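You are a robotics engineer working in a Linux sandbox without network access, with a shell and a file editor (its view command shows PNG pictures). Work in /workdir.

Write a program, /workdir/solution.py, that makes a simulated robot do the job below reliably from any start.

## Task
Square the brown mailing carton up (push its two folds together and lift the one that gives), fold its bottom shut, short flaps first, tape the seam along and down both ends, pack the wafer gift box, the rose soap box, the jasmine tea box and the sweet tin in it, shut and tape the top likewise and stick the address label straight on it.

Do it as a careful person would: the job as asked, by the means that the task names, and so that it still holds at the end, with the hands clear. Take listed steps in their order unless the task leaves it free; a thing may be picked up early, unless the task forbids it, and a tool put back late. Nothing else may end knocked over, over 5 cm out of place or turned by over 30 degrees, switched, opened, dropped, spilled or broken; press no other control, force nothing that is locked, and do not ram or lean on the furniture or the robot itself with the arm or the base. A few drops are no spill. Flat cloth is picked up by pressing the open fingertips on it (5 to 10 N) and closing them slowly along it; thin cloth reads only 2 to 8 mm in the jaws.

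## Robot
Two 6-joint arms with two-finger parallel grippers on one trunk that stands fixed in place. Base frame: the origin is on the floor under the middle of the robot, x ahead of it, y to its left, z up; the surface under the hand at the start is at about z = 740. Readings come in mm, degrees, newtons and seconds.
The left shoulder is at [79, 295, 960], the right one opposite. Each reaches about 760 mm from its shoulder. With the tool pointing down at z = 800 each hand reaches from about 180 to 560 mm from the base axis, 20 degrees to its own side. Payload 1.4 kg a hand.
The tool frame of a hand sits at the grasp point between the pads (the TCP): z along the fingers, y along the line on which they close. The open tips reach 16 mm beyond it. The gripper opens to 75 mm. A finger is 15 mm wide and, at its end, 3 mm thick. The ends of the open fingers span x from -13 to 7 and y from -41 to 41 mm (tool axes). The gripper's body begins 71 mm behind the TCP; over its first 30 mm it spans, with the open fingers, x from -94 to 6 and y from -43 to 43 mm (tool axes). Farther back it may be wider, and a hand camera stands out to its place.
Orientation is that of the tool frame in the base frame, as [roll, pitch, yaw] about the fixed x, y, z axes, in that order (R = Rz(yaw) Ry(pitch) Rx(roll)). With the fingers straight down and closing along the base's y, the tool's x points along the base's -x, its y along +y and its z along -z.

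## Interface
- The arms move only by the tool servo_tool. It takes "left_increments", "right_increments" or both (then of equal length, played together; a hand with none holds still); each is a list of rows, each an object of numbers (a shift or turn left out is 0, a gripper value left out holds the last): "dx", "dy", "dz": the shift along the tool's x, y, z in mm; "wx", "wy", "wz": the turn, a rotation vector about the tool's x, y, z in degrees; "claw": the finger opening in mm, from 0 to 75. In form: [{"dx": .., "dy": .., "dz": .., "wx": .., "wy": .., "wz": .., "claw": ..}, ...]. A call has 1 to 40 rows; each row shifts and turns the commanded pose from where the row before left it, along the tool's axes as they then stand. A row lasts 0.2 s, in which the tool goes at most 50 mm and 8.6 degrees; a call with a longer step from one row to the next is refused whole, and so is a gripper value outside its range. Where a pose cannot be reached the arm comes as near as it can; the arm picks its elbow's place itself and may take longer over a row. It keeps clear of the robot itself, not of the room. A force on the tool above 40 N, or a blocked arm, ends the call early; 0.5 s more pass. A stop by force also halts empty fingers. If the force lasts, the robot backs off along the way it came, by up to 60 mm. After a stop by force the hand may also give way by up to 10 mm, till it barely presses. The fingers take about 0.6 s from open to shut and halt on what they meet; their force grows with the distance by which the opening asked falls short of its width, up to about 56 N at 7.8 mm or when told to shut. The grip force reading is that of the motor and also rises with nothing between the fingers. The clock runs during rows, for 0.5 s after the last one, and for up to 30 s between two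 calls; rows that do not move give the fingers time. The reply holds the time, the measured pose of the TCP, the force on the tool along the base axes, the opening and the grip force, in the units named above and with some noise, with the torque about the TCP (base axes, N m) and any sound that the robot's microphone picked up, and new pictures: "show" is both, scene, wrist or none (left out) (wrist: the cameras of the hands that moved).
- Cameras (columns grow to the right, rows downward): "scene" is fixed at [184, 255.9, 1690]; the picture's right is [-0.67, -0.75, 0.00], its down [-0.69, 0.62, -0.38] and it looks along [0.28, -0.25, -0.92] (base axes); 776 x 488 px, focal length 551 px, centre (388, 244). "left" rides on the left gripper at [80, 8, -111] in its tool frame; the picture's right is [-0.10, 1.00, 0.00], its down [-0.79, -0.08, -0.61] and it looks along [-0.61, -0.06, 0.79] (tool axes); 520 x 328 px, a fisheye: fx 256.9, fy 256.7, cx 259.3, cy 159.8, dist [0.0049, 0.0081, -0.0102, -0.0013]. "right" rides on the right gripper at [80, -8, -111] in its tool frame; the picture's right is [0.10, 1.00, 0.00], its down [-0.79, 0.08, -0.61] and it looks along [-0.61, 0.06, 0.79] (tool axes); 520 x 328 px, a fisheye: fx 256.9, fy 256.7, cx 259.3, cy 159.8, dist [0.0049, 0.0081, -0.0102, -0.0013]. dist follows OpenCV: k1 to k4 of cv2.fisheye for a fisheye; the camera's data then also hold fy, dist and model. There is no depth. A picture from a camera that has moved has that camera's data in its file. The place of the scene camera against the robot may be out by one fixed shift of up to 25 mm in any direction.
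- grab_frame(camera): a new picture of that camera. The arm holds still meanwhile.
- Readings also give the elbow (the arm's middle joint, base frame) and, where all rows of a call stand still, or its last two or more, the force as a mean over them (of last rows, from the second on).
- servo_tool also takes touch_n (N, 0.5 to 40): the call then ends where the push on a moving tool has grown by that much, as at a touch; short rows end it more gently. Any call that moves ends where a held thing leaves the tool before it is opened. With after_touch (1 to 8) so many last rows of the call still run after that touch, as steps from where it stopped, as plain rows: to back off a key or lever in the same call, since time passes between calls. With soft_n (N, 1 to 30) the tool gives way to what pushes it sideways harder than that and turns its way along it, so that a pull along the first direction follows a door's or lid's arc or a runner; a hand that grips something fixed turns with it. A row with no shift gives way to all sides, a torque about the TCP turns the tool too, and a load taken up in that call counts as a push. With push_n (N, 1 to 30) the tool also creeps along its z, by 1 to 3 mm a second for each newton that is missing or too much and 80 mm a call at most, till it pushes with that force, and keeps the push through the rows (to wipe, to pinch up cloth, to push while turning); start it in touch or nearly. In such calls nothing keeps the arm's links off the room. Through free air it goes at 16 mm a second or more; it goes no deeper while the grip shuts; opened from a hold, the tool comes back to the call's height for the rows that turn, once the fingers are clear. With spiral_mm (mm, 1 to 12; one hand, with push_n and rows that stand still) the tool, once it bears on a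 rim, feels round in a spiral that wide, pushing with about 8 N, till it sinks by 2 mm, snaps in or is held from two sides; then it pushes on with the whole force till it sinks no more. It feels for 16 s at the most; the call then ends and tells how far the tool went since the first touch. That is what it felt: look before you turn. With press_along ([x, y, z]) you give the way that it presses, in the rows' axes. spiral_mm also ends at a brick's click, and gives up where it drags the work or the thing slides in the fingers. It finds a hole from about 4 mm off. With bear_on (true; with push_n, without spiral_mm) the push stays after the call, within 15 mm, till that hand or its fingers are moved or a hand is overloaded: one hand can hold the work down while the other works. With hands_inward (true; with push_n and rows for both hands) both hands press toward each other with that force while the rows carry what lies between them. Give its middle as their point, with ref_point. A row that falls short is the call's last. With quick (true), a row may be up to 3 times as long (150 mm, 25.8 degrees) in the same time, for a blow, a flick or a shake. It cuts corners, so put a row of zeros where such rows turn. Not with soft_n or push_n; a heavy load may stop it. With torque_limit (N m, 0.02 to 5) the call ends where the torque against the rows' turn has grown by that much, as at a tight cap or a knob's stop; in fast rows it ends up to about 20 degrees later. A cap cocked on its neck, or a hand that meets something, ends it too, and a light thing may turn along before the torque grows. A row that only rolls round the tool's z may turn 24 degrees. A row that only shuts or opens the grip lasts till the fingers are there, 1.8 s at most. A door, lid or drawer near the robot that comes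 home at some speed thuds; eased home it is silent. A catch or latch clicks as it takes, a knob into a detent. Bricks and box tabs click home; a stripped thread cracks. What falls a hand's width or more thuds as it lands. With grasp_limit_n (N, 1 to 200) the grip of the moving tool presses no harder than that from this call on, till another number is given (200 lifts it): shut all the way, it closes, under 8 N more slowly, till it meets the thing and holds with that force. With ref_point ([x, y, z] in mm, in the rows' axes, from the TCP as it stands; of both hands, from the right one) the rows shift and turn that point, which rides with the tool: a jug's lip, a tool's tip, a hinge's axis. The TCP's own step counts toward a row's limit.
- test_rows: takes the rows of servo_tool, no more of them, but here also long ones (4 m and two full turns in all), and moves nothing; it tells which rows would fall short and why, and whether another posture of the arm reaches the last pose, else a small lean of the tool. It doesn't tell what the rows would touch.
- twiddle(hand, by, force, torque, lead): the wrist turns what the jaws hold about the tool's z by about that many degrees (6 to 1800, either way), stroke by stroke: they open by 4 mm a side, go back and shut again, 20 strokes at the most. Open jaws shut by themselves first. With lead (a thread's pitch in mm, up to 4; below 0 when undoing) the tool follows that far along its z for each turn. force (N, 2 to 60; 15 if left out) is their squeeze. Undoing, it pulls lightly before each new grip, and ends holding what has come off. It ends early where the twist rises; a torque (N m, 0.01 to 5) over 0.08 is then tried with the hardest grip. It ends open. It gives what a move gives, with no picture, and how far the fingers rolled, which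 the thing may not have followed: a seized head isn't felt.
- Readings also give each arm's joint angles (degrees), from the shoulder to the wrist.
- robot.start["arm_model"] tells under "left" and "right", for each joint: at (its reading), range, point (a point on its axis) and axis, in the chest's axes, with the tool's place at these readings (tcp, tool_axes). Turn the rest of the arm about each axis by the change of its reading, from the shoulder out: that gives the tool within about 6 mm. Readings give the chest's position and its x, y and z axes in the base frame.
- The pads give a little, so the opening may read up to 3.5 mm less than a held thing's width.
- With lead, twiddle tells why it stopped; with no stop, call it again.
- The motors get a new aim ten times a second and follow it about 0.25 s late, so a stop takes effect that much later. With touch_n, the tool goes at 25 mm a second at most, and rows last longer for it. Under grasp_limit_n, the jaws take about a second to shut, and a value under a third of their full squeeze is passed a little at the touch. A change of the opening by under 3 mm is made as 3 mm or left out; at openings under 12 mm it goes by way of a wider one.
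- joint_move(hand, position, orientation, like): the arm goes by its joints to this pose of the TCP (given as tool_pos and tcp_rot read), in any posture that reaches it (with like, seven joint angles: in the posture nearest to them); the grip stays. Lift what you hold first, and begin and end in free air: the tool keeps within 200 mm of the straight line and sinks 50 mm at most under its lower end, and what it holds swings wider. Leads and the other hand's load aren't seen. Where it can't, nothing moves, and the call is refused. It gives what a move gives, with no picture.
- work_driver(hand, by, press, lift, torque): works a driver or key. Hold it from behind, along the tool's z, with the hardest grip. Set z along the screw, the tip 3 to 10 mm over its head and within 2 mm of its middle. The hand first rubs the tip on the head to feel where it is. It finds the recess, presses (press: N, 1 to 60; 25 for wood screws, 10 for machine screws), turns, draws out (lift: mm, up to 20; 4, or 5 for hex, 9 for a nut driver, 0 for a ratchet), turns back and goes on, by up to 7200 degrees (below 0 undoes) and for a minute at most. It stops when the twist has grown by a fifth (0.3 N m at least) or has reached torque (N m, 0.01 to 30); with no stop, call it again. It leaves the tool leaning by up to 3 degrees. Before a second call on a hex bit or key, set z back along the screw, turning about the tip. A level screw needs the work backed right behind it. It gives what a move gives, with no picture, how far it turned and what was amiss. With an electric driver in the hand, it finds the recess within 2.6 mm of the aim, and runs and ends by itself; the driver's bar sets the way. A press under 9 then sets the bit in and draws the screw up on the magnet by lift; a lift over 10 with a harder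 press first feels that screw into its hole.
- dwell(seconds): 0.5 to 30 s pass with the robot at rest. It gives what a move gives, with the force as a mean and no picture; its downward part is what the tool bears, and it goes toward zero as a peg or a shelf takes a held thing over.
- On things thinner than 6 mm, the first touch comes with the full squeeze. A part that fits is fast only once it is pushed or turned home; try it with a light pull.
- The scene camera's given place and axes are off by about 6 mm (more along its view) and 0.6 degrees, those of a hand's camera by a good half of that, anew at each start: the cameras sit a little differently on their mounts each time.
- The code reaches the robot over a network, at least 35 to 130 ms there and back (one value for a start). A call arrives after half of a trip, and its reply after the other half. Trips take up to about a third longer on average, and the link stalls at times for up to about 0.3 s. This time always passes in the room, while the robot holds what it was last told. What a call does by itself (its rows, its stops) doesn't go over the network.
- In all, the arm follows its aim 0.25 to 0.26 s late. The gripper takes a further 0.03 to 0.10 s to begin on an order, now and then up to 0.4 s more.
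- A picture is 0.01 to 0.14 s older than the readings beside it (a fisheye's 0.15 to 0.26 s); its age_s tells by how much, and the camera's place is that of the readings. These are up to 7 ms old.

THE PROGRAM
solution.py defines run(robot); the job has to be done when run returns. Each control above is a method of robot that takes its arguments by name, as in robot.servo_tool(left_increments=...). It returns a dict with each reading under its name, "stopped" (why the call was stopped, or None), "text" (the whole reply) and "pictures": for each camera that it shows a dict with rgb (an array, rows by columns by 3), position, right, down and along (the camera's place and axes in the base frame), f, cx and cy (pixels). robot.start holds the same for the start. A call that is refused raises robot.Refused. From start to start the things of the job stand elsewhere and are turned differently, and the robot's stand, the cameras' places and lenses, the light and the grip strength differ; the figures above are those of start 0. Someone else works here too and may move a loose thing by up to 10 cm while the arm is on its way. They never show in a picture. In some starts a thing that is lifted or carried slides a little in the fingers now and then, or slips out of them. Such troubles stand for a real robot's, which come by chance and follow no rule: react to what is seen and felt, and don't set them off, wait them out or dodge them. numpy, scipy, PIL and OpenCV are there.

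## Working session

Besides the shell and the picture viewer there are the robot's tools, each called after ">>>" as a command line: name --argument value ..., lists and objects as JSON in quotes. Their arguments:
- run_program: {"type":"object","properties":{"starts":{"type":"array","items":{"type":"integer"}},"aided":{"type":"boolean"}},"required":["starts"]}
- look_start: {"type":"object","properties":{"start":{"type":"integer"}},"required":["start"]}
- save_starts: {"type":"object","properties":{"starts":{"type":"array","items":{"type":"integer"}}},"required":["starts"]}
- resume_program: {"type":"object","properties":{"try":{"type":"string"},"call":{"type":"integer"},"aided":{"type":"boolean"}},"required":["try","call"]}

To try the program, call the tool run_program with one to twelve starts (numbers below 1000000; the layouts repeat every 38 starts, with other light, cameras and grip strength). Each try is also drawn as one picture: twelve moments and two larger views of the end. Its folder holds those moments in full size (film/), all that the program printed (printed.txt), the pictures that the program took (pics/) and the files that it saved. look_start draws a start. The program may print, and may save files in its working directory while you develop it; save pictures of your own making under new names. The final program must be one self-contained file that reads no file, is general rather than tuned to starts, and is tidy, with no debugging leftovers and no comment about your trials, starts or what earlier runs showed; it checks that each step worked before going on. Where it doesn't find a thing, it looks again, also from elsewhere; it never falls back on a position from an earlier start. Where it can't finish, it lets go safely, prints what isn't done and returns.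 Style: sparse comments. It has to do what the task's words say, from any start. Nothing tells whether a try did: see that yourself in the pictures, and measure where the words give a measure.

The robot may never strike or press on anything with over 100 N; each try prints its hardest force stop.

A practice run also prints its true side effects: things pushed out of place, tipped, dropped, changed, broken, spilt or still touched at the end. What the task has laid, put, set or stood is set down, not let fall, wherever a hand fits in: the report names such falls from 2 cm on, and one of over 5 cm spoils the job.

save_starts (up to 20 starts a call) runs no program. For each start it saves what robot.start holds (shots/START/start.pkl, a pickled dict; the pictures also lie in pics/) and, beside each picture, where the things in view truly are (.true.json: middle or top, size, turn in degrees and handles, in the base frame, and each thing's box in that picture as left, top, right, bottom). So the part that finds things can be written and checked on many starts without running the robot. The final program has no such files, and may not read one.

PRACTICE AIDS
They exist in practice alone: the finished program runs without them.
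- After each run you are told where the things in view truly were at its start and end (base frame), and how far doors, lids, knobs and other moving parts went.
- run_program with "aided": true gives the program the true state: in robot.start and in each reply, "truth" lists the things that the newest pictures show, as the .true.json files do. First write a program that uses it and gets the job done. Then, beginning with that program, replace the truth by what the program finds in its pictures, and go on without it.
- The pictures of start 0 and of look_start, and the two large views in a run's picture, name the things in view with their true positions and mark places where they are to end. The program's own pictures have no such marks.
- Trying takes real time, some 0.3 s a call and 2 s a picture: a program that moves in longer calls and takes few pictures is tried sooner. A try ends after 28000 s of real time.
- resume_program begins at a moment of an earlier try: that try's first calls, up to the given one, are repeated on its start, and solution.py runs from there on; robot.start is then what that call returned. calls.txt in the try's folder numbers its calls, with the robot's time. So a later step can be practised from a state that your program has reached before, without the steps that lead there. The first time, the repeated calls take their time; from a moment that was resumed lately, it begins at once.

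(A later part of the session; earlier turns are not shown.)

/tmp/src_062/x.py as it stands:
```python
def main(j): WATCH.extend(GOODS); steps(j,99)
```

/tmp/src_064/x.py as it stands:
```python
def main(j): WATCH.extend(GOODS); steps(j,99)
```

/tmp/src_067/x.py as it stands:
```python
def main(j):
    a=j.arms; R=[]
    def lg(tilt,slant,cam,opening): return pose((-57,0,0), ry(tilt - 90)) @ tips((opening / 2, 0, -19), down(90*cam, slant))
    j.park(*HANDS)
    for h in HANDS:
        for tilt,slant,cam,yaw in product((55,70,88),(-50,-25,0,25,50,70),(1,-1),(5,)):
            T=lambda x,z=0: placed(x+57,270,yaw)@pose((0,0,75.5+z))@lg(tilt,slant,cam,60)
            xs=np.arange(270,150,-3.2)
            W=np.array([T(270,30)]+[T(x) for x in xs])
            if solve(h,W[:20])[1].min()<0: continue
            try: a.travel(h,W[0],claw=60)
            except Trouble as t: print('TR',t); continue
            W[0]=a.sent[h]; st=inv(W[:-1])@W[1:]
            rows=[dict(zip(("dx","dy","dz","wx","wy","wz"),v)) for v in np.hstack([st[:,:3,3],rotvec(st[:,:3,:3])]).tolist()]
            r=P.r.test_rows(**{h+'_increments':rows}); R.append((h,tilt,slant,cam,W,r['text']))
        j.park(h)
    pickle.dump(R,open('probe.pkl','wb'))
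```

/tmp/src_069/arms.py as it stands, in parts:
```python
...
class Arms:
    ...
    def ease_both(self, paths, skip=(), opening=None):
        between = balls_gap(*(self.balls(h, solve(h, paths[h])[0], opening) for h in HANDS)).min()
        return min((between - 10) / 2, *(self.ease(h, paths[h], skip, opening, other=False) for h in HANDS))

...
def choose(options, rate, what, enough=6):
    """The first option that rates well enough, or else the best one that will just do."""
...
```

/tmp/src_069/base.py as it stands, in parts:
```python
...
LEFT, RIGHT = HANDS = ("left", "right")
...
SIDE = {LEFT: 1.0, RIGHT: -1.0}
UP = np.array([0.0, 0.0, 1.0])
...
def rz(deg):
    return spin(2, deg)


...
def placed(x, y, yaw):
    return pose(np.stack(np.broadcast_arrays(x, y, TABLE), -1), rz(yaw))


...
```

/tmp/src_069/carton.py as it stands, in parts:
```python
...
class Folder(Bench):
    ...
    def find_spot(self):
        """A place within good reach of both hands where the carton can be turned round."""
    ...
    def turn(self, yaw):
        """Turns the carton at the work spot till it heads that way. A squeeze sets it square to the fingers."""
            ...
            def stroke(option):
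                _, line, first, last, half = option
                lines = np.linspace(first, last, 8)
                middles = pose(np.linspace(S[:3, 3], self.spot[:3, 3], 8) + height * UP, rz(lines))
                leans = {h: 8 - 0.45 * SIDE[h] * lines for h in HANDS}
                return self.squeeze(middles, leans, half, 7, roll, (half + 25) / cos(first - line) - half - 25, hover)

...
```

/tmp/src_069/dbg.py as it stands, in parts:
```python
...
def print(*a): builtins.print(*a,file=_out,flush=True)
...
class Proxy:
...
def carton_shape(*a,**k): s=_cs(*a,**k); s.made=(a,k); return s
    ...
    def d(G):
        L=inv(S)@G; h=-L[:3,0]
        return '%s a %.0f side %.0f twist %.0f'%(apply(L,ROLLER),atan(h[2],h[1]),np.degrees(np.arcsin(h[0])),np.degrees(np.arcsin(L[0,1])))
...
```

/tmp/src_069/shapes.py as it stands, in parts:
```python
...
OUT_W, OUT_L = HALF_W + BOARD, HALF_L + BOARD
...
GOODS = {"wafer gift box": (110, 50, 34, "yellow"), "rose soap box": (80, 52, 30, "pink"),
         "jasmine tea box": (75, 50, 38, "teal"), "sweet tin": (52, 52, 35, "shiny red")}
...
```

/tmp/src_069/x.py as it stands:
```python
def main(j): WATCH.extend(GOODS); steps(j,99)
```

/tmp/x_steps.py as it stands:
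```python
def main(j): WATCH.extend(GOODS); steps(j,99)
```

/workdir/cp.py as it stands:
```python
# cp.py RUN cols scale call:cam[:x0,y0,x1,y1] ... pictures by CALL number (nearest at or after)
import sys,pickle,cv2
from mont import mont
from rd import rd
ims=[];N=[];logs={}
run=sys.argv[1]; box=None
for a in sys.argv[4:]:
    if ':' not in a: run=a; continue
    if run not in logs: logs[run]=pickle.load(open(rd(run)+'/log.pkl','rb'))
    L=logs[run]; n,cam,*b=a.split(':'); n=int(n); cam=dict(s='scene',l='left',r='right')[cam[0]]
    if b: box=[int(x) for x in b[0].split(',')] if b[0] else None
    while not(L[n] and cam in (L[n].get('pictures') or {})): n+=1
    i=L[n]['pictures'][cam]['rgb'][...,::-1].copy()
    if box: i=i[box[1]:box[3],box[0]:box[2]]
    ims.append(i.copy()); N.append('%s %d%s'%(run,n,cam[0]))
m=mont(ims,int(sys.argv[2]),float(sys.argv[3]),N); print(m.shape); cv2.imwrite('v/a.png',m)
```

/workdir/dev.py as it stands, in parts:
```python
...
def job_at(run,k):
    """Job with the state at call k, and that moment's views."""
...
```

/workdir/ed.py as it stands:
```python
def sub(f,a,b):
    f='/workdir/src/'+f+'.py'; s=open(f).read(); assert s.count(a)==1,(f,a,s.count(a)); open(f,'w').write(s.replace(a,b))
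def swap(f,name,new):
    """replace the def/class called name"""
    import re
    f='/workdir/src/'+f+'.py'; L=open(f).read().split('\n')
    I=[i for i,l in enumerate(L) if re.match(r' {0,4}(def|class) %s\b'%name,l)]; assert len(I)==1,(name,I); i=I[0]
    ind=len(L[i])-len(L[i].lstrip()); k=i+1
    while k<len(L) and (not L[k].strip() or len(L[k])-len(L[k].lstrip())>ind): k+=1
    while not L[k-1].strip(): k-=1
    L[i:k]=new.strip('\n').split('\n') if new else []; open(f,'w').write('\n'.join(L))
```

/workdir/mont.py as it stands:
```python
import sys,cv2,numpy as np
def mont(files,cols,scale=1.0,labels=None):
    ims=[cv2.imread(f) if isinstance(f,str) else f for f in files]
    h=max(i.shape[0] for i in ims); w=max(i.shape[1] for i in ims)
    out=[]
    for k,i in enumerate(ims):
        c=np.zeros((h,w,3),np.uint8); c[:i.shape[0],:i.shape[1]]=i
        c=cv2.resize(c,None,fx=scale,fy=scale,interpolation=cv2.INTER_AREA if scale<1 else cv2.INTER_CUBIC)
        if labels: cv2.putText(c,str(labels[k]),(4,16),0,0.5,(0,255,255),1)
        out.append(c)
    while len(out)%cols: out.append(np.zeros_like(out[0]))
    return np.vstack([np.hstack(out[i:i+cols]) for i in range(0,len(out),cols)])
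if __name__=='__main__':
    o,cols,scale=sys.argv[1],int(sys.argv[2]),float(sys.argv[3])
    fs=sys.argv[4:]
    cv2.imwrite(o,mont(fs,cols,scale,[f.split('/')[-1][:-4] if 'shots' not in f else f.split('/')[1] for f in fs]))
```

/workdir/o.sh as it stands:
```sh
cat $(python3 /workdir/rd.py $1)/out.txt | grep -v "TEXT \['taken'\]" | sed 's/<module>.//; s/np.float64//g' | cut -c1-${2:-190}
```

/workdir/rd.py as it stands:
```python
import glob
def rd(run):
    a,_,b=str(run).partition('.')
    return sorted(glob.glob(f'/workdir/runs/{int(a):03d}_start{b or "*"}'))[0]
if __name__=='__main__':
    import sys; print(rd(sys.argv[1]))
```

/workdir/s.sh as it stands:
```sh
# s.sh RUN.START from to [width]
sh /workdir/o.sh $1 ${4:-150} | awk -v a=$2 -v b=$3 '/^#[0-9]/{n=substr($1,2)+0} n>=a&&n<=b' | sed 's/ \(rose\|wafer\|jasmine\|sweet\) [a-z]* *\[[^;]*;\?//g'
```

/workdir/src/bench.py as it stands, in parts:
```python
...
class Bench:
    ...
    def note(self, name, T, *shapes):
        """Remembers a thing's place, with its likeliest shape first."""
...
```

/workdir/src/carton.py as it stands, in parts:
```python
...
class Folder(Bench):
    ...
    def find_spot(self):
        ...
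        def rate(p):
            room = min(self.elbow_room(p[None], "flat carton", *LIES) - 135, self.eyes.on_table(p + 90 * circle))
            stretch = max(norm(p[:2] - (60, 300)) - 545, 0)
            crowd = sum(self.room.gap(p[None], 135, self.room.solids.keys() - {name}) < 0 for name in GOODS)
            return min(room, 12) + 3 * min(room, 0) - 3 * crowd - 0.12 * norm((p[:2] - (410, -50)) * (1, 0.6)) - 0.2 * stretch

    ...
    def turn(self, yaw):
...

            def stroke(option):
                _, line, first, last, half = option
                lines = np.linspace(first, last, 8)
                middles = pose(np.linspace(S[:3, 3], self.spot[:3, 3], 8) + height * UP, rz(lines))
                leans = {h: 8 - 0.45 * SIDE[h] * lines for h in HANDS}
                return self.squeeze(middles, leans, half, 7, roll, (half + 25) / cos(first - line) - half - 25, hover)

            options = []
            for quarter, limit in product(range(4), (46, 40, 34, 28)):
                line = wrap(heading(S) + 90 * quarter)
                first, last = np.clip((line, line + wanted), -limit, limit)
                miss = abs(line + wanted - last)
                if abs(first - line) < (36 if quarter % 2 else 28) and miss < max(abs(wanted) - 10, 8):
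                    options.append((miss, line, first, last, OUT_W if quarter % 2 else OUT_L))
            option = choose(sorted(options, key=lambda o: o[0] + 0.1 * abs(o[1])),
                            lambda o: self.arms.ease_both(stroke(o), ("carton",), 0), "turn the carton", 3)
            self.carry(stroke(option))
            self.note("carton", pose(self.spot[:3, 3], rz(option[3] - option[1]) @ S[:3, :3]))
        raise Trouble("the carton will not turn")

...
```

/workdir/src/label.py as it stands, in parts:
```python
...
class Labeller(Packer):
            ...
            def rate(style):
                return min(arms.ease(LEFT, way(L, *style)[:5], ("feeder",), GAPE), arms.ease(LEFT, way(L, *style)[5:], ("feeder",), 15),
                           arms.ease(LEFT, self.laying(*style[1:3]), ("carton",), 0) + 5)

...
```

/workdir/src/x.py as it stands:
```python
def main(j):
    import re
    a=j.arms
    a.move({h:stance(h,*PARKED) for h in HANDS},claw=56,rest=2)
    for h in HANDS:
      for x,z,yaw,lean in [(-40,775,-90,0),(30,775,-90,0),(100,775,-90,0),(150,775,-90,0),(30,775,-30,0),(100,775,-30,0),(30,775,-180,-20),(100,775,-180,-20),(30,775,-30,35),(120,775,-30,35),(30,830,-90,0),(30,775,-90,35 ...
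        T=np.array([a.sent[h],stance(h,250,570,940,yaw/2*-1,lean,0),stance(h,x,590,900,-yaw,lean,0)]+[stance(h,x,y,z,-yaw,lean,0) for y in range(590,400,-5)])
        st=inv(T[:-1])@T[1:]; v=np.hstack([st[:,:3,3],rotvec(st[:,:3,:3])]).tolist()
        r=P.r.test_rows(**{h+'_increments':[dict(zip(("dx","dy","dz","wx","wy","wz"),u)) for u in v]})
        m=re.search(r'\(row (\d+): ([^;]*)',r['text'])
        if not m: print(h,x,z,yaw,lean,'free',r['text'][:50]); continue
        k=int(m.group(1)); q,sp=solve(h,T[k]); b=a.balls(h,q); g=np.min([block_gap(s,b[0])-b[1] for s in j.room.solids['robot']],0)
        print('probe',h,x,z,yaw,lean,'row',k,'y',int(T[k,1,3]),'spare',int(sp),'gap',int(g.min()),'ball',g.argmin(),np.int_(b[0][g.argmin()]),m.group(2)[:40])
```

```bash
cd /workdir && export OMP_NUM_THREADS=1 && sh s.sh 68.25 211 310 120 | grep -E "^#|^===|shift|TEXT|wafer" | grep -v "^    T" | cut -c1-120 | awk '/^#/{print $1,$2,$3,$6,$7,$8,$9;next}{print}' | head -60; python3 cp.py 68.25 2 0.8 222:scene 306:scene
```

```text
#211 park/travel r [ 300 -419 980]
=== 5 tip_over [] done at call 214 (no readings)
#215 stand_up/travel l [293 -59 973] e
#216 steps/stand_up l [326 -59 913] e
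#217 stand_up/grip l [330 -62 927] e
#218 steps/stand_up l [489 -31 974] e
#219 steps/stand_up l [501 -42 962] e
#220 stand_up/grip l [490 -45 948] e
#221 steps/stand_up l [472 -25 944] e
=== 6 stand_up ['top'] round at call 221
#222 park/travel l [287 420 978] e
=== 6 stand_up ['top'] done at call 225 (no readings)
   wafer gift box [(69, 0.88, 26, 0)] [599  21] -14 []
   wafer gift box [(69, 0.88, 26, 0)] [599  21] -14 []
   shift wafer gift box left drag cost 3.4 [599  21] -14 -> [625  70] -14 z [ 0.4 -0.7 -0.6]
#226 hover/travel l [598 34 855] e
   wafer gift box [(46, 0.84, 21, 0)] [598  20] -13 []
#229 bring/drag l [596 33 791] e
#230 bring/drag l [611 96 759] e
#231 bring/drag l [620 85 845] e
   wafer gift box [(95, 0.8, 70, 0), (17, 0.0, -2, 0)] [597  17] -13 []
   shift wafer gift box left drag cost 3.4 [597  17] -13 -> [625  70] -13 z [ 0.4 -0.7 -0.6]
#235 hover/travel l [592 30 848] e
   wafer gift box [(39, 0.71, 33, 0), (39, 0.7, 33, 0), (39, 0.7, 33, 0)] [598  18] -12 []
#238 bring/drag l [595 30 791] e
#239 bring/drag l [611 97 758] e
#240 bring/drag l [620 86 845] e
   wafer gift box [(85, 0.7, 71, 0), (23, 0.0, -7, 0)] [598  17] -13 []
   shift wafer gift box left drag cost 3.4 [598  17] -13 -> [625  70] -13 z [ 0.4 -0.7 -0.6]
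#244 hover/travel l [594 31 849] e
   wafer gift box [(40, 0.71, 32, 0)] [598  18] -12 []
#247 bring/drag l [596 30 790] e
#248 bring/drag l [609 95 758] e
#249 bring/drag l [619 85 845] e
   wafer gift box [(96, 0.81, 71, 0), (17, 0.0, -8, 0)] [597  17] -12 []
   shift wafer gift box left drag cost 3.4 [597  17] -12 -> [625  70] -12 z [ 0.4 -0.7 -0.6]
#253 hover/travel l [592 31 849] e
   wafer gift box [(42, 0.78, 33, 0)] [598  18] -12 []
#256 bring/drag l [597 29 791] e
#257 bring/drag l [610 93 758] e
#258 bring/drag l [619 85 844] e
   wafer gift box [(97, 0.8, 70, 0), (16, 0.0, -1, 0)] [597  16] -12 []
   shift wafer gift box left drag cost 3.4 [597  16] -12 -> [625  70] -12 z [ 0.4 -0.7 -0.6]
#262 hover/travel l [591 30 848] e
   wafer gift box [(41, 0.76, 36, 0)] [598  18] -12 []
#265 bring/drag l [595 29 791] e
#266 bring/drag l [610 94 758] e
#267 bring/drag l [620 86 844] e
   wafer gift box [(62, 0.56, 75, 0), (52, 0.48, 73, 0), (50, 0.49, 68, 0)] [600  12] -15 []
   shift wafer gift box left drag cost 3.4 [600  12] -15 -> [625  70] -15 z [ 0.4 -0.7 -0.6]
#271 hover/travel l [597 25 846] e
   wafer gift box [(48, 0.79, 34, 0)] [600  17] -15 []
#274 bring/drag l [597 28 791] e
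#275 bring/drag l [611 95 758] e
#276 bring/drag l [622 86 844] e
   wafer gift box [(59, 0.53, 72, 0), (56, 0.51, 74, 0), (56, 0.51, 74, 0)] [598  13] -9 []
   shift wafer gift box left drag cost 3.4 [598  13] -9 -> [625 105] -9 z [ 0.3 -0.6 -0.8]
#280 hover/travel l [596 23 857] e
   wafer gift box [(42, 0.95, 29, 0)] [597  18] -13 []
#283 bring/drag l [592 28 792] e
(390, 1242, 3)
```

View /workdir/v/a.png

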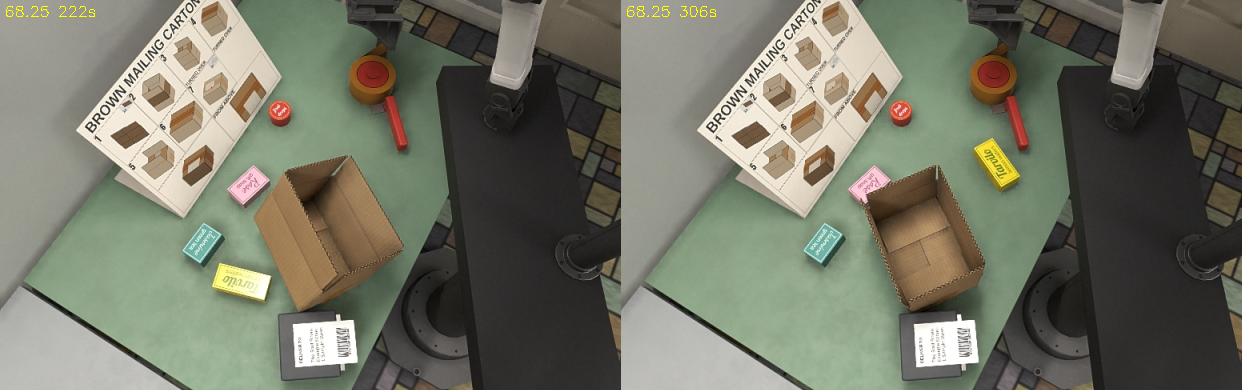

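```bash
cd /workdir && export OMP_NUM_THREADS=1 && cat > /tmp/e.py <<'E'
from ed import *
sub('carton','return min(room, 12) + 3 * min(room, 0) - 3 * crowd','return np.interp(room, (-100, 0, 12, 35), (-400, 0, 12, 19)) - 3 * crowd')
sub('carton','''                _, line, first, last, half = option
''','''                _, line, first, last, half, lean = option
''')
sub('carton','''np.linspace(S[:3, 3], self.spot[:3, 3], 8) + height * UP, rz(lines))
                leans = {h: 8 - 0.45 * SIDE[h] * lines for h in HANDS}''','''np.linspace(S[:3, 3], self.spot[:3, 3], 8) + height * UP, rz(lines))
                leans = {h: lean[h == RIGHT] - 0.45 * SIDE[h] * lines for h in HANDS}''')
sub('carton','''for quarter, limit in product(range(4), (46, 40, 34, 28)):''','''for quarter, limit, lean in product(range(4), (46, 40, 34, 28, 18), ((8, 8), (15, 25), (25, 15), (30, 38))):''')
sub('carton','''options.append((miss, line, first, last, OUT_W if quarter % 2 else OUT_L))
            option = choose(sorted(options, key=lambda o: o[0] + 0.1 * abs(o[1])),
                            lambda o: self.arms.ease_both(stroke(o), ("carton",), 0), "turn the carton", 3)''','''options.add((miss + 0.1 * abs(line) + sum(lean), line, first, last, OUT_W if quarter % 2 else OUT_L, lean))
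            option = choose(sorted(options), lambda o: self.arms.ease_both(stroke(o), ("carton",), 0), "turn the carton", 3)''')
sub('carton','''            options = []
''','''            options = set()
''')
E
python3 - < /tmp/e.py; cat > /tmp/e.py <<'E'
from dev import *
import dev
class Done(Exception): pass
j,V=job_at('68.25',309)
for n in GOODS: j.room.solids.pop(n,0)
j.find_spot(); print(j.spot[:2,3])
def ch(options,rate,what,enough=6):
    R=[]
    for o in options:
        R.append((rate(o),o))
        if R[-1][0]>=enough: break
    raise Done(max(R,default=(-99,(0,0,0,0,0,(0,0)))))
dev.choose=ch
for shape,yaw in((carton_shape('top'),31),(carton_shape('bottom',(45,88,45,88)),20)):
  for dx,dy in((0,0),(60,0),(90,0),(50,-60),(0,-80),(-60,0),(-60,-60),(60,30)):
    out=[]
    for hd in(-20,0,22,41,60,90):
        j.note('carton',placed(j.spot[0,3]+dx,j.spot[1,3]+dy,hd),shape); j.carton=lambda:j.eyes.places['carton']
        try: j.turn(yaw); out.append('   ok      ')
        except Done as d: s,o=d.args[0]; out.append('%3d %2d,%2d  '%(s,*o[5]))
    print(shape.end,'%4d %4d'%(dx,dy),*out)
E
python3 - < /tmp/e.py
```

```text
[ 330. -260.]
top    0    0   4  8, 8     4  8, 8      ok          ok         3  8, 8     3  8, 8  
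top   60    0   4  8, 8    11 15,25     1 15,25     0 30,38     8 25,15     3  8, 8  
top   90    0   6 15,25    11 15,25     0 30,38    -2 30,38     8 25,15     3  8, 8  
top   50  -60   6 25,15     8 15,25    -6 30,38   -18 30,38     5 25,15     4 25,15  
top    0  -80   6 15,25     4 15,25   -11 30,38   -19 30,38     6 25,15     4 15,25  
top  -60    0   4  8, 8     4  8, 8     3 15,25    -1 15,25     2  8, 8     3  8, 8  
top  -60  -60   9 15,25     4 15,25    -7 15,25   -11 15,25     3  8, 8     4 15,25  
top   60   30   4  8, 8     4  8, 8     8 15,25     0 15,25     8 25,15     3  8, 8  
bottom    0    0   9 15,25     3 15,25      ok        -3 30,38    12 15,25     8 15,25  
bottom   60    0   3 15,25     5 15,25     1 30,38    -1 30,38    10 25,15    10 15,25  
bottom   90    0   4 25,15     5 15,25     1 30,38    -2 30,38    -1 30,38     6 15,25  
bottom   50  -60  14 30,38     5 30,38   -15 30,38   -19 30,38    -1 30,38     5 30,38  
bottom    0  -80   8 30,38    -2 30,38   -20 30,38   -23 30,38    -1 25,15     2 30,38  
bottom  -60    0   5 30,38     1 30,38    -7 30,38    -8 30,38     4 15,25     3 30,38  
bottom  -60  -60   0 30,38    -6 30,38   -18 30,38   -20 30,38     0 15,25    -2 30,38  
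bottom   60   30   9 15,25     9 15,25     4 30,38     6 30,38    15 25,15    12 15,25  
```

```bash
cd /workdir && export OMP_NUM_THREADS=1 && sed -i "s/for n in GOODS: j.room/for n in (*GOODS,'carton',HOLLOW): j.room/" /tmp/e.py && python3 - < /tmp/e.py; cp /tmp/e.py /tmp/turn_test.py
```

```text
[410. -90.]
top    0    0  12  8, 8    12  8, 8      ok          ok        10  8, 8    10  8, 8  
top   60    0   3  8, 8    12  8, 8    15 15,25     6 15,25     7 15,25    10  8, 8  
top   90    0   3 15,25    11  8, 8    15 15,25     9 30,38     8 30,38    10  8, 8  
top   50  -60  16 15,25    10  8, 8    17 15,25     8 15,25     9 30,38    10  8, 8  
top    0  -80  12  8, 8    12  8, 8    18 15,25     4 15,25     4  8, 8    10  8, 8  
top  -60    0  12  8, 8    12  8, 8    12  8, 8    10  8, 8     7  8, 8    10  8, 8  
top  -60  -60  12  8, 8    12  8, 8     9  8, 8     5  8, 8    10  8, 8    10  8, 8  
top   60   30   6  8, 8     2 15,25     5 15,25     9 15,25     3 15,25    10  8, 8  
bottom    0    0  16  8, 8    10  8, 8      ok        15 15,25     4 15,25    11  8, 8  
bottom   60    0   3 15,25    23 15,25    12 15,25    14 15,25    16 25,15     5  8, 8  
bottom   90    0  12 25,15    21 15,25     5 15,25    14 30,38    12 30,38    16 15,25  
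bottom   50  -60  19 25,15    22 15,25     7 15,25     3 15,25    10 25,15    16 15,25  
bottom    0  -80   4  8, 8    21 15,25     5 15,25     6 15,25     4 15,25     4  8, 8  
bottom  -60    0  16  8, 8    14  8, 8     4  8, 8     4  8, 8    12 15,25    11  8, 8  
bottom  -60  -60  11  8, 8     5  8, 8    12 15,25     7 15,25    16 15,25    10  8, 8  
bottom   60   30   7 15,25     5  8, 8    17 15,25     4 15,25    20 25,15     9  8, 8  
```

```bash
cd /workdir && cp /tmp/x_steps.py src/x.py && python3 xb.py && FAST=1 timeout 575 sh dall.sh 3 20 25 7 12 33 16 37 34 2 22 24 21 1 9 17 18 15 | cut -c1-330
```

```text
1 spot [410. -50.] steps 16 |
2 spot [410. -50.] steps 16 |
3 spot [ 380. -120.] steps 16 |   slide the carton -1.3 (40 (90 70 |  ease left -1: spare 14 at 0 [-46 63 48 50 110 0]; feeder -3 at [ 8 26 |
7 spot [410. -70.] steps 16 |  shift rose soap box left drag cost 8.2 [740 75] 64 -> [695 105] 18 z  |
9 spot [410. -60.] steps 16 |
12 spot [450. -90.] steps 16 |  shift jasmine tea box left drag cost 10.5 [675 2] -38 -> [695 105] -5 |
15 spot [440. -40.] steps 16 |  shift rose soap box left drag cost 6.1 [696 52] 82 -> [695 70] 142 z  |
16 spot [410. -50.] steps 16 |
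17 spot [440. -30.] steps 16 |
18 spot [450. -50.] steps 16 |
20 spot [ 340. -170.] steps 16 |   stand the carton up 1.8 (0 45 58 |
21 spot [410. -70.] steps 16 |
22 spot [410. -50.] steps 16 |
24 spot [410. -50.] steps 16 |   get at the folds 0.6 {'left': (0 |
25 spot [410. -90.] steps 16 |
33 spot [440. -50.] steps 16 |
34 spot [410. -50.] steps 16 |
37 spot [410. -60.] steps 16 |   take the label 1.9 (80 -30 -1 50 |
```

>>> run_program --starts '[2,22,37,34,3,20,25,7,12,16,33,24]' --aided true

```text
start 2: the program ran to its end; ended at 1319 s after 789 calls; force stops 0; side effects: none; picture: runs/071_start2/film.png
truly, at the start (base frame, mm): brown mailing carton middle [361.0, 17.0, 742.0], turned -87.0 degrees; wafer gift box middle [474.0, 210.0, 757.0], turned -13.0 degrees; brown mailing carton inside top [317.0, 15.0, 818.0], turned -87.0 degrees; rose soap box middle [538.0, -20.0, 755.0], turned -85.0 degrees; jasmine tea box middle [597.0, 94.0, 759.0], turned 45.0 degrees; sweet tin middle [561.0, -122.0, 757.0], turned -114.0 degrees; address label middle [279.0, 268.0, 815.0], turned -87.0 degrees; label feeder middle [305.0, 269.0, 777.0], turned -87.0 degrees; brown mailing carton back wall middle [368.0, -133.0, 751.0], turned to 178.0 degrees (shut 90.0, open 0.0); brown mailing carton back bottom flap middle [280.0, -137.0, 751.0], turned to 0.0 degrees (shut 90.0, open 0.0); brown mailing carton front bottom flap middle [272.0, 12.0, 742.0], turned to 0.0 degrees (shut 90.0, open 0.0); brown mailing carton left wall middle [360.0, 47.0, 748.0], turned to 2.0 degrees (shut 90.0, open 0.0); brown mailing carton left bottom flap middle [275.0, 43.0, 748.0], turned to 0.0 degrees (shut 90.0, open 0.0); brown mailing carton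 back top flap middle [457.0, -129.0, 751.0], turned to 0.0 degrees (shut 90.0, open 0.0); brown mailing carton left top flap middle [444.0, 51.0, 748.0], turned to 0.0 degrees (shut 90.0, open 0.0); brown mailing carton front top flap middle [450.0, 21.0, 742.0], turned to 0.0 degrees (shut 90.0, open 0.0)
truly, at the end (base frame, mm): brown mailing carton middle [342.0, -86.0, 792.0], turned 117.0 degrees; address label middle [393.0, -58.0, 845.0], turned -150.0 degrees; red tape gun middle [378.0, -384.0, 769.0], turned 8.0 degrees; label feeder middle [305.0, 269.0, 777.0], turned -87.0 degrees; brown mailing carton left top flap middle [441.0, -111.0, 839.0], turned to 89.9 degrees (shut 90.0, open 0.0); brown mailing carton left wall middle [459.0, -144.0, 792.0], turned to 89.0 degrees (shut 90.0, open 0.0); brown mailing carton front top flap middle [376.0, -68.0, 843.0], turned to 90.3 degrees (shut 90.0, open 0.0); yellow t-shirt middle [509.0, 700.0, 762.0], its own corners (two of the hem, then the upper outer ends) [[460.0, 674.0, 743.0], [513.0, 706.0, 742.0], [545.0, 640.0, 741.0], [460.0, 812.0, 741.0]], the middle of its top edge [553.0, 737.0, 742.0], 22% lying open; brown mailing carton right wall middle [360.0, 45.0, 792.0], turned to 89.0 degrees (shut 90.0, open 0.0); brown mailing carton back top flap middle [443.0, -31.0, 843.0], turned to 90.2 degrees (shut 90.0, open 0.0); brown mailing carton right top flap middle [378.0, 12.0, 839.0], turned to 89.9 degrees (shut 90.0, open 0.0)
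truly, parts that move: brown mailing carton back wall turns from 90 (shut) to 0 (open) degrees: 178 at the start, 45 to 178 on the way, 91 at the end; brown mailing carton back bottom flap turns from 90 (shut) to 0 (open) degrees: 0 at the start, -19 to 90.3 on the way, 90.1 at the end; brown mailing carton front bottom flap turns from 90 (shut) to 0 (open) degrees: 0 at the start, -0.5 to 90.3 on the way, 90 at the end; brown mailing carton left wall turns from 90 (shut) to 0 (open) degrees: 2 at the start, 2 to 135 on the way, 89 at the end; brown mailing carton left bottom flap turns from 90 (shut) to 0 (open) degrees: 0 at the start, -0.3 to 145.1 on the way, 89.8 at the end; brown mailing carton back top flap turns from 90 (shut) to 0 (open) degrees: 0 at the start, -19.1 to 90.3 on the way, 90.2 at the end; brown mailing carton left top flap turns from 90 (shut) to 0 (open) degrees: 0 at the start, -0.5 to 134.3 on the way, 89.9 at the end; brown mailing carton front top flap turns from 90 (shut) to 0 (open) degrees: 0 at the start, 0 to 90.3 on the way, 90.3 at the end

start 22: the program ran to its end; ended at 1191 s after 696 calls; force stops 0; side effects: none; picture: runs/071_start22/film.png
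truly, at the start (base frame, mm): brown mailing carton middle [380.0, 47.0, 742.0], turned -83.0 degrees; wafer gift box middle [538.0, 355.0, 757.0], turned 114.0 degrees; brown mailing carton inside top [335.0, 41.0, 818.0], turned -83.0 degrees; rose soap box middle [593.0, 25.0, 755.0], turned -87.0 degrees; jasmine tea box middle [552.0, 198.0, 759.0], turned -15.0 degrees; sweet tin middle [600.0, -132.0, 757.0], turned 80.0 degrees; address label middle [278.0, 291.0, 815.0], turned -83.0 degrees; brown mailing carton back bottom flap middle [311.0, -113.0, 751.0], turned to 0.0 degrees (shut 90.0, open 0.0); brown mailing carton back wall middle [399.0, -102.0, 751.0], turned to 178.0 degrees (shut 90.0, open 0.0); brown mailing carton front bottom flap middle [292.0, 36.0, 742.0], turned to 0.0 degrees (shut 90.0, open 0.0); brown mailing carton back top flap middle [487.0, -90.0, 751.0], turned to 0.0 degrees (shut 90.0, open 0.0); brown mailing carton left bottom flap middle [292.0, 66.0, 748.0], turned to 0.0 degrees (shut 90.0, open 0.0); brown mailing carton left wall middle [376.0, 77.0, 748.0], turned to 2.0 degrees (shut 90.0, open 0.0); brown mailing carton front top flap middle [468.0, 58.0, 742.0], turned to 0.0 degrees (shut 90.0, open 0.0); brown mailing carton left top flap middle [460.0, 88.0, 748.0], turned to 0.0 degrees (shut 90.0, open 0.0); label feeder middle [304.0, 294.0, 777.0], turned -83.0 degrees
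truly, at the end (base frame, mm): brown mailing carton middle [350.0, -95.0, 792.0], turned 117.0 degrees; address label middle [399.0, -70.0, 845.0], turned -151.0 degrees; label feeder middle [304.0, 294.0, 777.0], turned -83.0 degrees; red tape gun middle [453.0, -359.0, 769.0], turned 16.0 degrees; brown mailing carton left top flap middle [448.0, -121.0, 839.0], turned to 90.0 degrees (shut 90.0, open 0.0); brown mailing carton left wall middle [466.0, -154.0, 792.0], turned to 88.9 degrees (shut 90.0, open 0.0); brown mailing carton front top flap middle [384.0, -78.0, 843.0], turned to 90.3 degrees (shut 90.0, open 0.0); brown mailing carton right wall middle [369.0, 36.0, 792.0], turned to 88.9 degrees (shut 90.0, open 0.0); yellow t-shirt middle [474.0, 739.0, 762.0], its own corners (two of the hem, then the upper outer ends) [[428.0, 710.0, 743.0], [478.0, 746.0, 742.0], [515.0, 682.0, 741.0], [416.0, 848.0, 741.0]], the middle of its top edge [515.0, 780.0, 742.0], 22% lying open; brown mailing carton back top flap middle [451.0, -40.0, 843.0], turned to 90.2 degrees (shut 90.0, open 0.0); brown mailing carton right top flap middle [387.0, 2.0, 839.0], turned to 90.0 degrees (shut 90.0, open 0.0)
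truly, parts that move: brown mailing carton back bottom flap turns from 90 (shut) to 0 (open) degrees: 0 at the start, -18.1 to 90.3 on the way, 90.1 at the end; brown mailing carton back wall turns from 90 (shut) to 0 (open) degrees: 178 at the start, 45 to 178 on the way, 91.1 at the end; brown mailing carton front bottom flap turns from 90 (shut) to 0 (open) degrees: 0 at the start, 0 to 90.3 on the way, 90 at the end; brown mailing carton back top flap turns from 90 (shut) to 0 (open) degrees: 0 at the start, -18.5 to 90.3 on the way, 90.2 at the end; brown mailing carton left bottom flap turns from 90 (shut) to 0 (open) degrees: 0 at the start, -0.8 to 144.2 on the way, 89.7 at the end; brown mailing carton left wall turns from 90 (shut) to 0 (open) degrees: 2 at the start, 2 to 135 on the way, 88.9 at the end; brown mailing carton front top flap turns from 90 (shut) to 0 (open) degrees: 0 at the start, 0 to 90.3 on the way, 90.3 at the end; brown mailing carton left top flap turns from 90 (shut) to 0 (open) degrees: 0 at the start, -0.6 to 134.3 on the way, 90 at the end

start 37: the program ran to its end; ended at 1138 s after 631 calls; force stops 0; side effects: none; picture: runs/071_start37/film.png
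truly, at the start (base frame, mm): brown mailing carton middle [347.0, 36.0, 742.0], turned -82.0 degrees; wafer gift box middle [563.0, 56.0, 757.0], turned -9.0 degrees; brown mailing carton inside top [303.0, 30.0, 818.0], turned -82.0 degrees; rose soap box middle [596.0, -41.0, 755.0], turned -91.0 degrees; jasmine tea box middle [523.0, 253.0, 759.0], turned 118.0 degrees; sweet tin middle [610.0, -156.0, 757.0], turned 28.0 degrees; address label middle [242.0, 279.0, 815.0], turned -82.0 degrees; label feeder middle [268.0, 282.0, 777.0], turned -82.0 degrees; brown mailing carton back bottom flap middle [280.0, -125.0, 751.0], turned to 0.0 degrees (shut 90.0, open 0.0); brown mailing carton back wall middle [368.0, -113.0, 751.0], turned to 178.0 degrees (shut 90.0, open 0.0); brown mailing carton back top flap middle [456.0, -100.0, 751.0], turned to 0.0 degrees (shut 90.0, open 0.0); brown mailing carton front bottom flap middle [259.0, 24.0, 742.0], turned to 0.0 degrees (shut 90.0, open 0.0); brown mailing carton left bottom flap middle [259.0, 54.0, 748.0], turned to 0.0 degrees (shut 90.0, open 0.0); brown mailing carton left wall middle [343.0, 66.0, 748.0], turned to 2.0 degrees (shut 90.0, open 0.0); brown mailing carton left top flap middle [427.0, 78.0, 748.0], turned to 0.0 degrees (shut 90.0, open 0.0); brown mailing carton front top flap middle [435.0, 48.0, 742.0], turned to 0.0 degrees (shut 90.0, open 0.0)
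truly, at the end (base frame, mm): brown mailing carton middle [342.0, -100.0, 792.0], turned 116.0 degrees; address label middle [395.0, -72.0, 845.0], turned -151.0 degrees; label feeder middle [268.0, 282.0, 777.0], turned -82.0 degrees; red tape gun middle [412.0, -356.0, 769.0], turned 16.0 degrees; brown mailing carton left top flap middle [440.0, -126.0, 839.0], turned to 90.0 degrees (shut 90.0, open 0.0); brown mailing carton left wall middle [457.0, -160.0, 792.0], turned to 88.9 degrees (shut 90.0, open 0.0); brown mailing carton front top flap middle [376.0, -83.0, 843.0], turned to 90.3 degrees (shut 90.0, open 0.0); yellow t-shirt middle [433.0, 729.0, 762.0], its own corners (two of the hem, then the upper outer ends) [[386.0, 700.0, 743.0], [436.0, 736.0, 742.0], [474.0, 673.0, 741.0], [373.0, 837.0, 741.0]], the middle of its top edge [473.0, 771.0, 742.0], 22% lying open; brown mailing carton back top flap middle [444.0, -46.0, 843.0], turned to 90.2 degrees (shut 90.0, open 0.0); brown mailing carton right wall middle [363.0, 31.0, 792.0], turned to 88.9 degrees (shut 90.0, open 0.0); brown mailing carton right top flap middle [380.0, -3.0, 839.0], turned to 90.0 degrees (shut 90.0, open 0.0)
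truly, parts that move: brown mailing carton back bottom flap turns from 90 (shut) to 0 (open) degrees: 0 at the start, -19.3 to 90.3 on the way, 90.1 at the end; brown mailing carton back wall turns from 90 (shut) to 0 (open) degrees: 178 at the start, 45 to 178 on the way, 91.1 at the end; brown mailing carton back top flap turns from 90 (shut) to 0 (open) degrees: 0 at the start, -19.2 to 90.3 on the way, 90.2 at the end; brown mailing carton front bottom flap turns from 90 (shut) to 0 (open) degrees: 0 at the start, 0 to 90.3 on the way, 90 at the end; brown mailing carton left bottom flap turns from 90 (shut) to 0 (open) degrees: 0 at the start, 0 to 144 on the way, 89.8 at the end; brown mailing carton left wall turns from 90 (shut) to 0 (open) degrees: 2 at the start, 2 to 135 on the way, 88.9 at the end; brown mailing carton left top flap turns from 90 (shut) to 0 (open) degrees: 0 at the start, -0.3 to 134.3 on the way, 90 at the end; brown mailing carton front top flap turns from 90 (shut) to 0 (open) degrees: 0 at the start, 0 to 90.3 on the way, 90.3 at the end

start 34: the program ran to its end; ended at 1167 s after 646 calls; force stops 0; side effects: none; picture: runs/071_start34/film.png
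truly, at the start (base frame, mm): brown mailing carton middle [349.0, 60.0, 742.0], turned -90.0 degrees; wafer gift box middle [521.0, 312.0, 757.0], turned -89.0 degrees; brown mailing carton inside top [304.0, 60.0, 818.0], turned -90.0 degrees; rose soap box middle [611.0, -18.0, 755.0], turned -41.0 degrees; jasmine tea box middle [679.0, 271.0, 759.0], turned 24.0 degrees; sweet tin middle [568.0, -200.0, 757.0], turned -70.0 degrees; address label middle [277.0, 275.0, 815.0], turned -67.0 degrees; label feeder middle [301.0, 285.0, 777.0], turned -67.0 degrees; brown mailing carton left wall middle [349.0, 90.0, 748.0], turned to 2.0 degrees (shut 90.0, open 0.0); brown mailing carton left bottom flap middle [264.0, 90.0, 748.0], turned to 0.0 degrees (shut 90.0, open 0.0); brown mailing carton left top flap middle [434.0, 90.0, 748.0], turned to 0.0 degrees (shut 90.0, open 0.0); brown mailing carton front bottom flap middle [260.0, 60.0, 742.0], turned to 0.0 degrees (shut 90.0, open 0.0); brown mailing carton front top flap middle [437.0, 60.0, 742.0], turned to 0.0 degrees (shut 90.0, open 0.0); red tape gun middle [507.0, -339.0, 769.0], turned -9.0 degrees; brown mailing carton back wall middle [348.0, -90.0, 751.0], turned to 178.0 degrees (shut 90.0, open 0.0); brown mailing carton back bottom flap middle [259.0, -90.0, 751.0], turned to 0.0 degrees (shut 90.0, open 0.0)
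truly, at the end (base frame, mm): brown mailing carton middle [343.0, -79.0, 792.0], turned 115.0 degrees; address label middle [395.0, -58.0, 845.0], turned -153.0 degrees; label feeder middle [301.0, 285.0, 777.0], turned -67.0 degrees; red tape gun middle [510.0, -353.0, 769.0], turned -8.0 degrees; brown mailing carton left top flap middle [441.0, -108.0, 839.0], turned to 90.0 degrees (shut 90.0, open 0.0); brown mailing carton left wall middle [457.0, -142.0, 792.0], turned to 88.9 degrees (shut 90.0, open 0.0); brown mailing carton front top flap middle [377.0, -63.0, 843.0], turned to 90.3 degrees (shut 90.0, open 0.0); brown mailing carton right wall middle [366.0, 52.0, 792.0], turned to 88.9 degrees (shut 90.0, open 0.0); brown mailing carton right top flap middle [383.0, 17.0, 839.0], turned to 90.0 degrees (shut 90.0, open 0.0); brown mailing carton back top flap middle [446.0, -28.0, 843.0], turned to 90.2 degrees (shut 90.0, open 0.0)
truly, parts that move: brown mailing carton left wall turns from 90 (shut) to 0 (open) degrees: 2 at the start, 2 to 135 on the way, 88.9 at the end; brown mailing carton left bottom flap turns from 90 (shut) to 0 (open) degrees: 0 at the start, 0 to 145 on the way, 89.8 at the end; brown mailing carton left top flap turns from 90 (shut) to 0 (open) degrees: 0 at the start, 0 to 134.3 on the way, 90 at the end; brown mailing carton front bottom flap turns from 90 (shut) to 0 (open) degrees: 0 at the start, -1.1 to 90.3 on the way, 90 at the end; brown mailing carton front top flap turns from 90 (shut) to 0 (open) degrees: 0 at the start, 0 to 90.3 on the way, 90.3 at the end; brown mailing carton back wall turns from 90 (shut) to 0 (open) degrees: 178 at the start, 45 to 178 on the way, 91.1 at the end; brown mailing carton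 back bottom flap turns from 90 (shut) to 0 (open) degrees: 0 at the start, -20 to 90.3 on the way, 90.1 at the end; brown mailing carton back top flap turns from 90 (shut) to 0 (open) degrees: 0 at the start, -18.8 to 90.3 on the way, 90.2 at the end

start 3: the program ran to its end; ended at 602 s after 290 calls; force stops 0; side effects: none; picture: runs/071_start3/film.png
truly, at the start (base frame, mm): brown mailing carton middle [300.0, -162.0, 742.0], turned -137.0 degrees; wafer gift box middle [483.0, 93.0, 757.0], turned -33.0 degrees; brown mailing carton inside top [270.0, -129.0, 818.0], turned -137.0 degrees; rose soap box middle [651.0, -125.0, 755.0], turned -125.0 degrees; jasmine tea box middle [475.0, -54.0, 759.0], turned 59.0 degrees; sweet tin middle [542.0, -131.0, 757.0], turned 173.0 degrees; address label middle [289.0, 137.0, 815.0], turned -119.0 degrees; brown mailing carton left top flap middle [380.0, -204.0, 748.0], turned to 0.0 degrees (shut 90.0, open 0.0); brown mailing carton front top flap middle [360.0, -227.0, 742.0], turned to 0.0 degrees (shut 90.0, open 0.0); brown mailing carton left wall middle [322.0, -141.0, 748.0], turned to 2.0 degrees (shut 90.0, open 0.0); brown mailing carton back top flap middle [250.0, -329.0, 751.0], turned to 0.0 degrees (shut 90.0, open 0.0); brown mailing carton back wall middle [190.0, -263.0, 751.0], turned to 178.0 degrees (shut 90.0, open 0.0); brown mailing carton left bottom flap middle [265.0, -79.0, 748.0], turned to 0.0 degrees (shut 90.0, open 0.0); brown mailing carton front bottom flap middle [240.0, -96.0, 742.0], turned to 0.0 degrees (shut 90.0, open 0.0); brown mailing carton back bottom flap middle [129.0, -198.0, 751.0], turned to 0.0 degrees (shut 90.0, open 0.0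); carton leaflet middle [569.0, -411.0, 873.0], turned -116.0 degrees
truly, at the end (base frame, mm): brown mailing carton middle [323.0, -139.0, 849.0], turned 25.0 degrees; wafer gift box middle [477.0, 175.0, 757.0], turned -34.0 degrees; brown mailing carton inside top [374.0, -67.0, 848.0], turned 25.0 degrees; rose soap box middle [651.0, -125.0, 755.0], turned -125.0 degrees; jasmine tea box middle [339.0, -484.0, 759.0], turned 59.0 degrees; sweet tin middle [232.0, -451.0, 757.0], turned 173.0 degrees; address label middle [289.0, 137.0, 815.0], turned -119.0 degrees; brown mailing carton right bottom flap middle [373.0, -62.0, 917.0], turned to 86.7 degrees (shut 90.0, open 0.0); red tape gun middle [71.0, -527.0, 769.0], turned -21.0 degrees; brown mailing carton right wall middle [394.0, -107.0, 955.0], turned to 89.7 degrees (shut 90.0, open 0.0); brown mailing carton back bottom flap middle [405.0, -16.0, 849.0], turned to 45.6 degrees (shut 90.0, open 0.0); brown mailing carton back wall middle [463.0, -75.0, 848.0], turned to 90.3 degrees (shut 90.0, open 0.0); brown mailing carton right top flap middle [429.0, -184.0, 955.0], turned to 1.3 degrees (shut 90.0, open 0.0); brown mailing carton front bottom flap middle [313.0, -57.0, 849.0], turned to 41.9 degrees (shut 90.0, open 0.0); brown mailing carton back top flap middle [499.0, -155.0, 848.0], turned to 1.3 degrees (shut 90.0, open 0.0); brown mailing carton left bottom flap middle [372.0, -62.0, 780.0], turned to 86.4 degrees (shut 90.0, open 0.0)
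truly, parts that move: brown mailing carton left top flap turns from 90 (shut) to 0 (open) degrees: 0 at the start, 0 to 5.7 on the way, 1.3 at the end; brown mailing carton front top flap turns from 90 (shut) to 0 (open) degrees: 0 at the start, 0 to 4.1 on the way, 0.9 at the end; brown mailing carton left wall turns from 90 (shut) to 0 (open) degrees: 2 at the start, 2 to 135 on the way, 89.7 at the end; brown mailing carton back top flap turns from 90 (shut) to 0 (open) degrees: 0 at the start, 0 to 1.4 on the way, 1.3 at the end; brown mailing carton back wall turns from 90 (shut) to 0 (open) degrees: 178 at the start, 45 to 178 on the way, 90.3 at the end; brown mailing carton left bottom flap turns from 90 (shut) to 0 (open) degrees: 0 at the start, -0.5 to 143.8 on the way, 86.4 at the end; brown mailing carton front bottom flap turns from 90 (shut) to 0 (open) degrees: 0 at the start, 0 to 90.3 on the way, 41.9 at the end; brown mailing carton back bottom flap turns from 90 (shut) to 0 (open) degrees: 0 at the start, -16.5 to 90.3 on the way, 45.6 at the end

start 20: the program ran to its end; ended at 245 s after 145 calls; force stops 0; side effects: none; picture: runs/071_start20/film.png
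truly, at the start (base frame, mm): brown mailing carton middle [344.0, -204.0, 742.0], turned -118.0 degrees; wafer gift box middle [519.0, -77.0, 757.0], turned -130.0 degrees; brown mailing carton inside top [305.0, -183.0, 818.0], turned -118.0 degrees; rose soap box middle [691.0, -105.0, 755.0], turned -166.0 degrees; jasmine tea box middle [529.0, -284.0, 759.0], turned -142.0 degrees; sweet tin middle [565.0, -192.0, 757.0], turned -130.0 degrees; address label middle [423.0, 86.0, 815.0], turned -153.0 degrees; brown mailing carton back wall middle [273.0, -336.0, 751.0], turned to 178.0 degrees (shut 90.0, open 0.0); brown mailing carton back bottom flap middle [195.0, -294.0, 751.0], turned to 0.0 degrees (shut 90.0, open 0.0); brown mailing carton left wall middle [358.0, -178.0, 748.0], turned to 2.0 degrees (shut 90.0, open 0.0); brown mailing carton back top flap middle [352.0, -378.0, 751.0], turned to 0.0 degrees (shut 90.0, open 0.0); brown mailing carton front bottom flap middle [266.0, -162.0, 742.0], turned to 0.0 degrees (shut 90.0, open 0.0); brown mailing carton left bottom flap middle [283.0, -137.0, 748.0], turned to 0.0 degrees (shut 90.0, open 0.0); brown mailing carton front top flap middle [422.0, -246.0, 742.0], turned to 0.0 degrees (shut 90.0, open 0.0); brown mailing carton left top flap middle [433.0, -218.0, 748.0], turned to 0.0 degrees (shut 90.0, open 0.0); red tape gun middle [209.0, -505.0, 769.0], turned -23.0 degrees
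truly, at the end (base frame, mm): brown mailing carton middle [343.0, -270.0, 742.0], turned -94.0 degrees; wafer gift box middle [608.0, -70.0, 757.0], turned -132.0 degrees; rose soap box middle [691.0, -105.0, 755.0], turned -166.0 degrees; jasmine tea box middle [529.0, -284.0, 759.0], turned -142.0 degrees; sweet tin middle [565.0, -192.0, 757.0], turned -130.0 degrees; address label middle [423.0, 86.0, 815.0], turned -153.0 degrees; brown mailing carton back bottom flap middle [255.0, -265.0, 895.0], turned to -0.0 degrees (shut 90.0, open 0.0); brown mailing carton back wall middle [343.0, -271.0, 895.0], turned to 90.7 degrees (shut 90.0, open 0.0); brown mailing carton right bottom flap middle [251.0, -371.0, 818.0], turned to -0.0 degrees (shut 90.0, open 0.0); brown mailing carton left bottom flap middle [266.0, -158.0, 819.0], turned to -0.0 degrees (shut 90.0, open 0.0); brown mailing carton right wall middle [335.0, -377.0, 819.0], turned to 89.3 degrees (shut 90.0, open 0.0); brown mailing carton front bottom flap middle [255.0, -263.0, 742.0], turned to 0.3 degrees (shut 90.0, open 0.0); brown mailing carton right top flap middle [420.0, -383.0, 818.0], turned to -0.0 degrees (shut 90.0, open 0.0); brown mailing carton left wall middle [351.0, -164.0, 819.0], turned to 89.3 degrees (shut 90.0, open 0.0); brown mailing carton back top flap middle [432.0, -278.0, 895.0], turned to -0.0 degrees (shut 90.0, open 0.0); brown mailing carton left top flap middle [436.0, -171.0, 819.0], turned to 1.2 degrees (shut 90.0, open 0.0)
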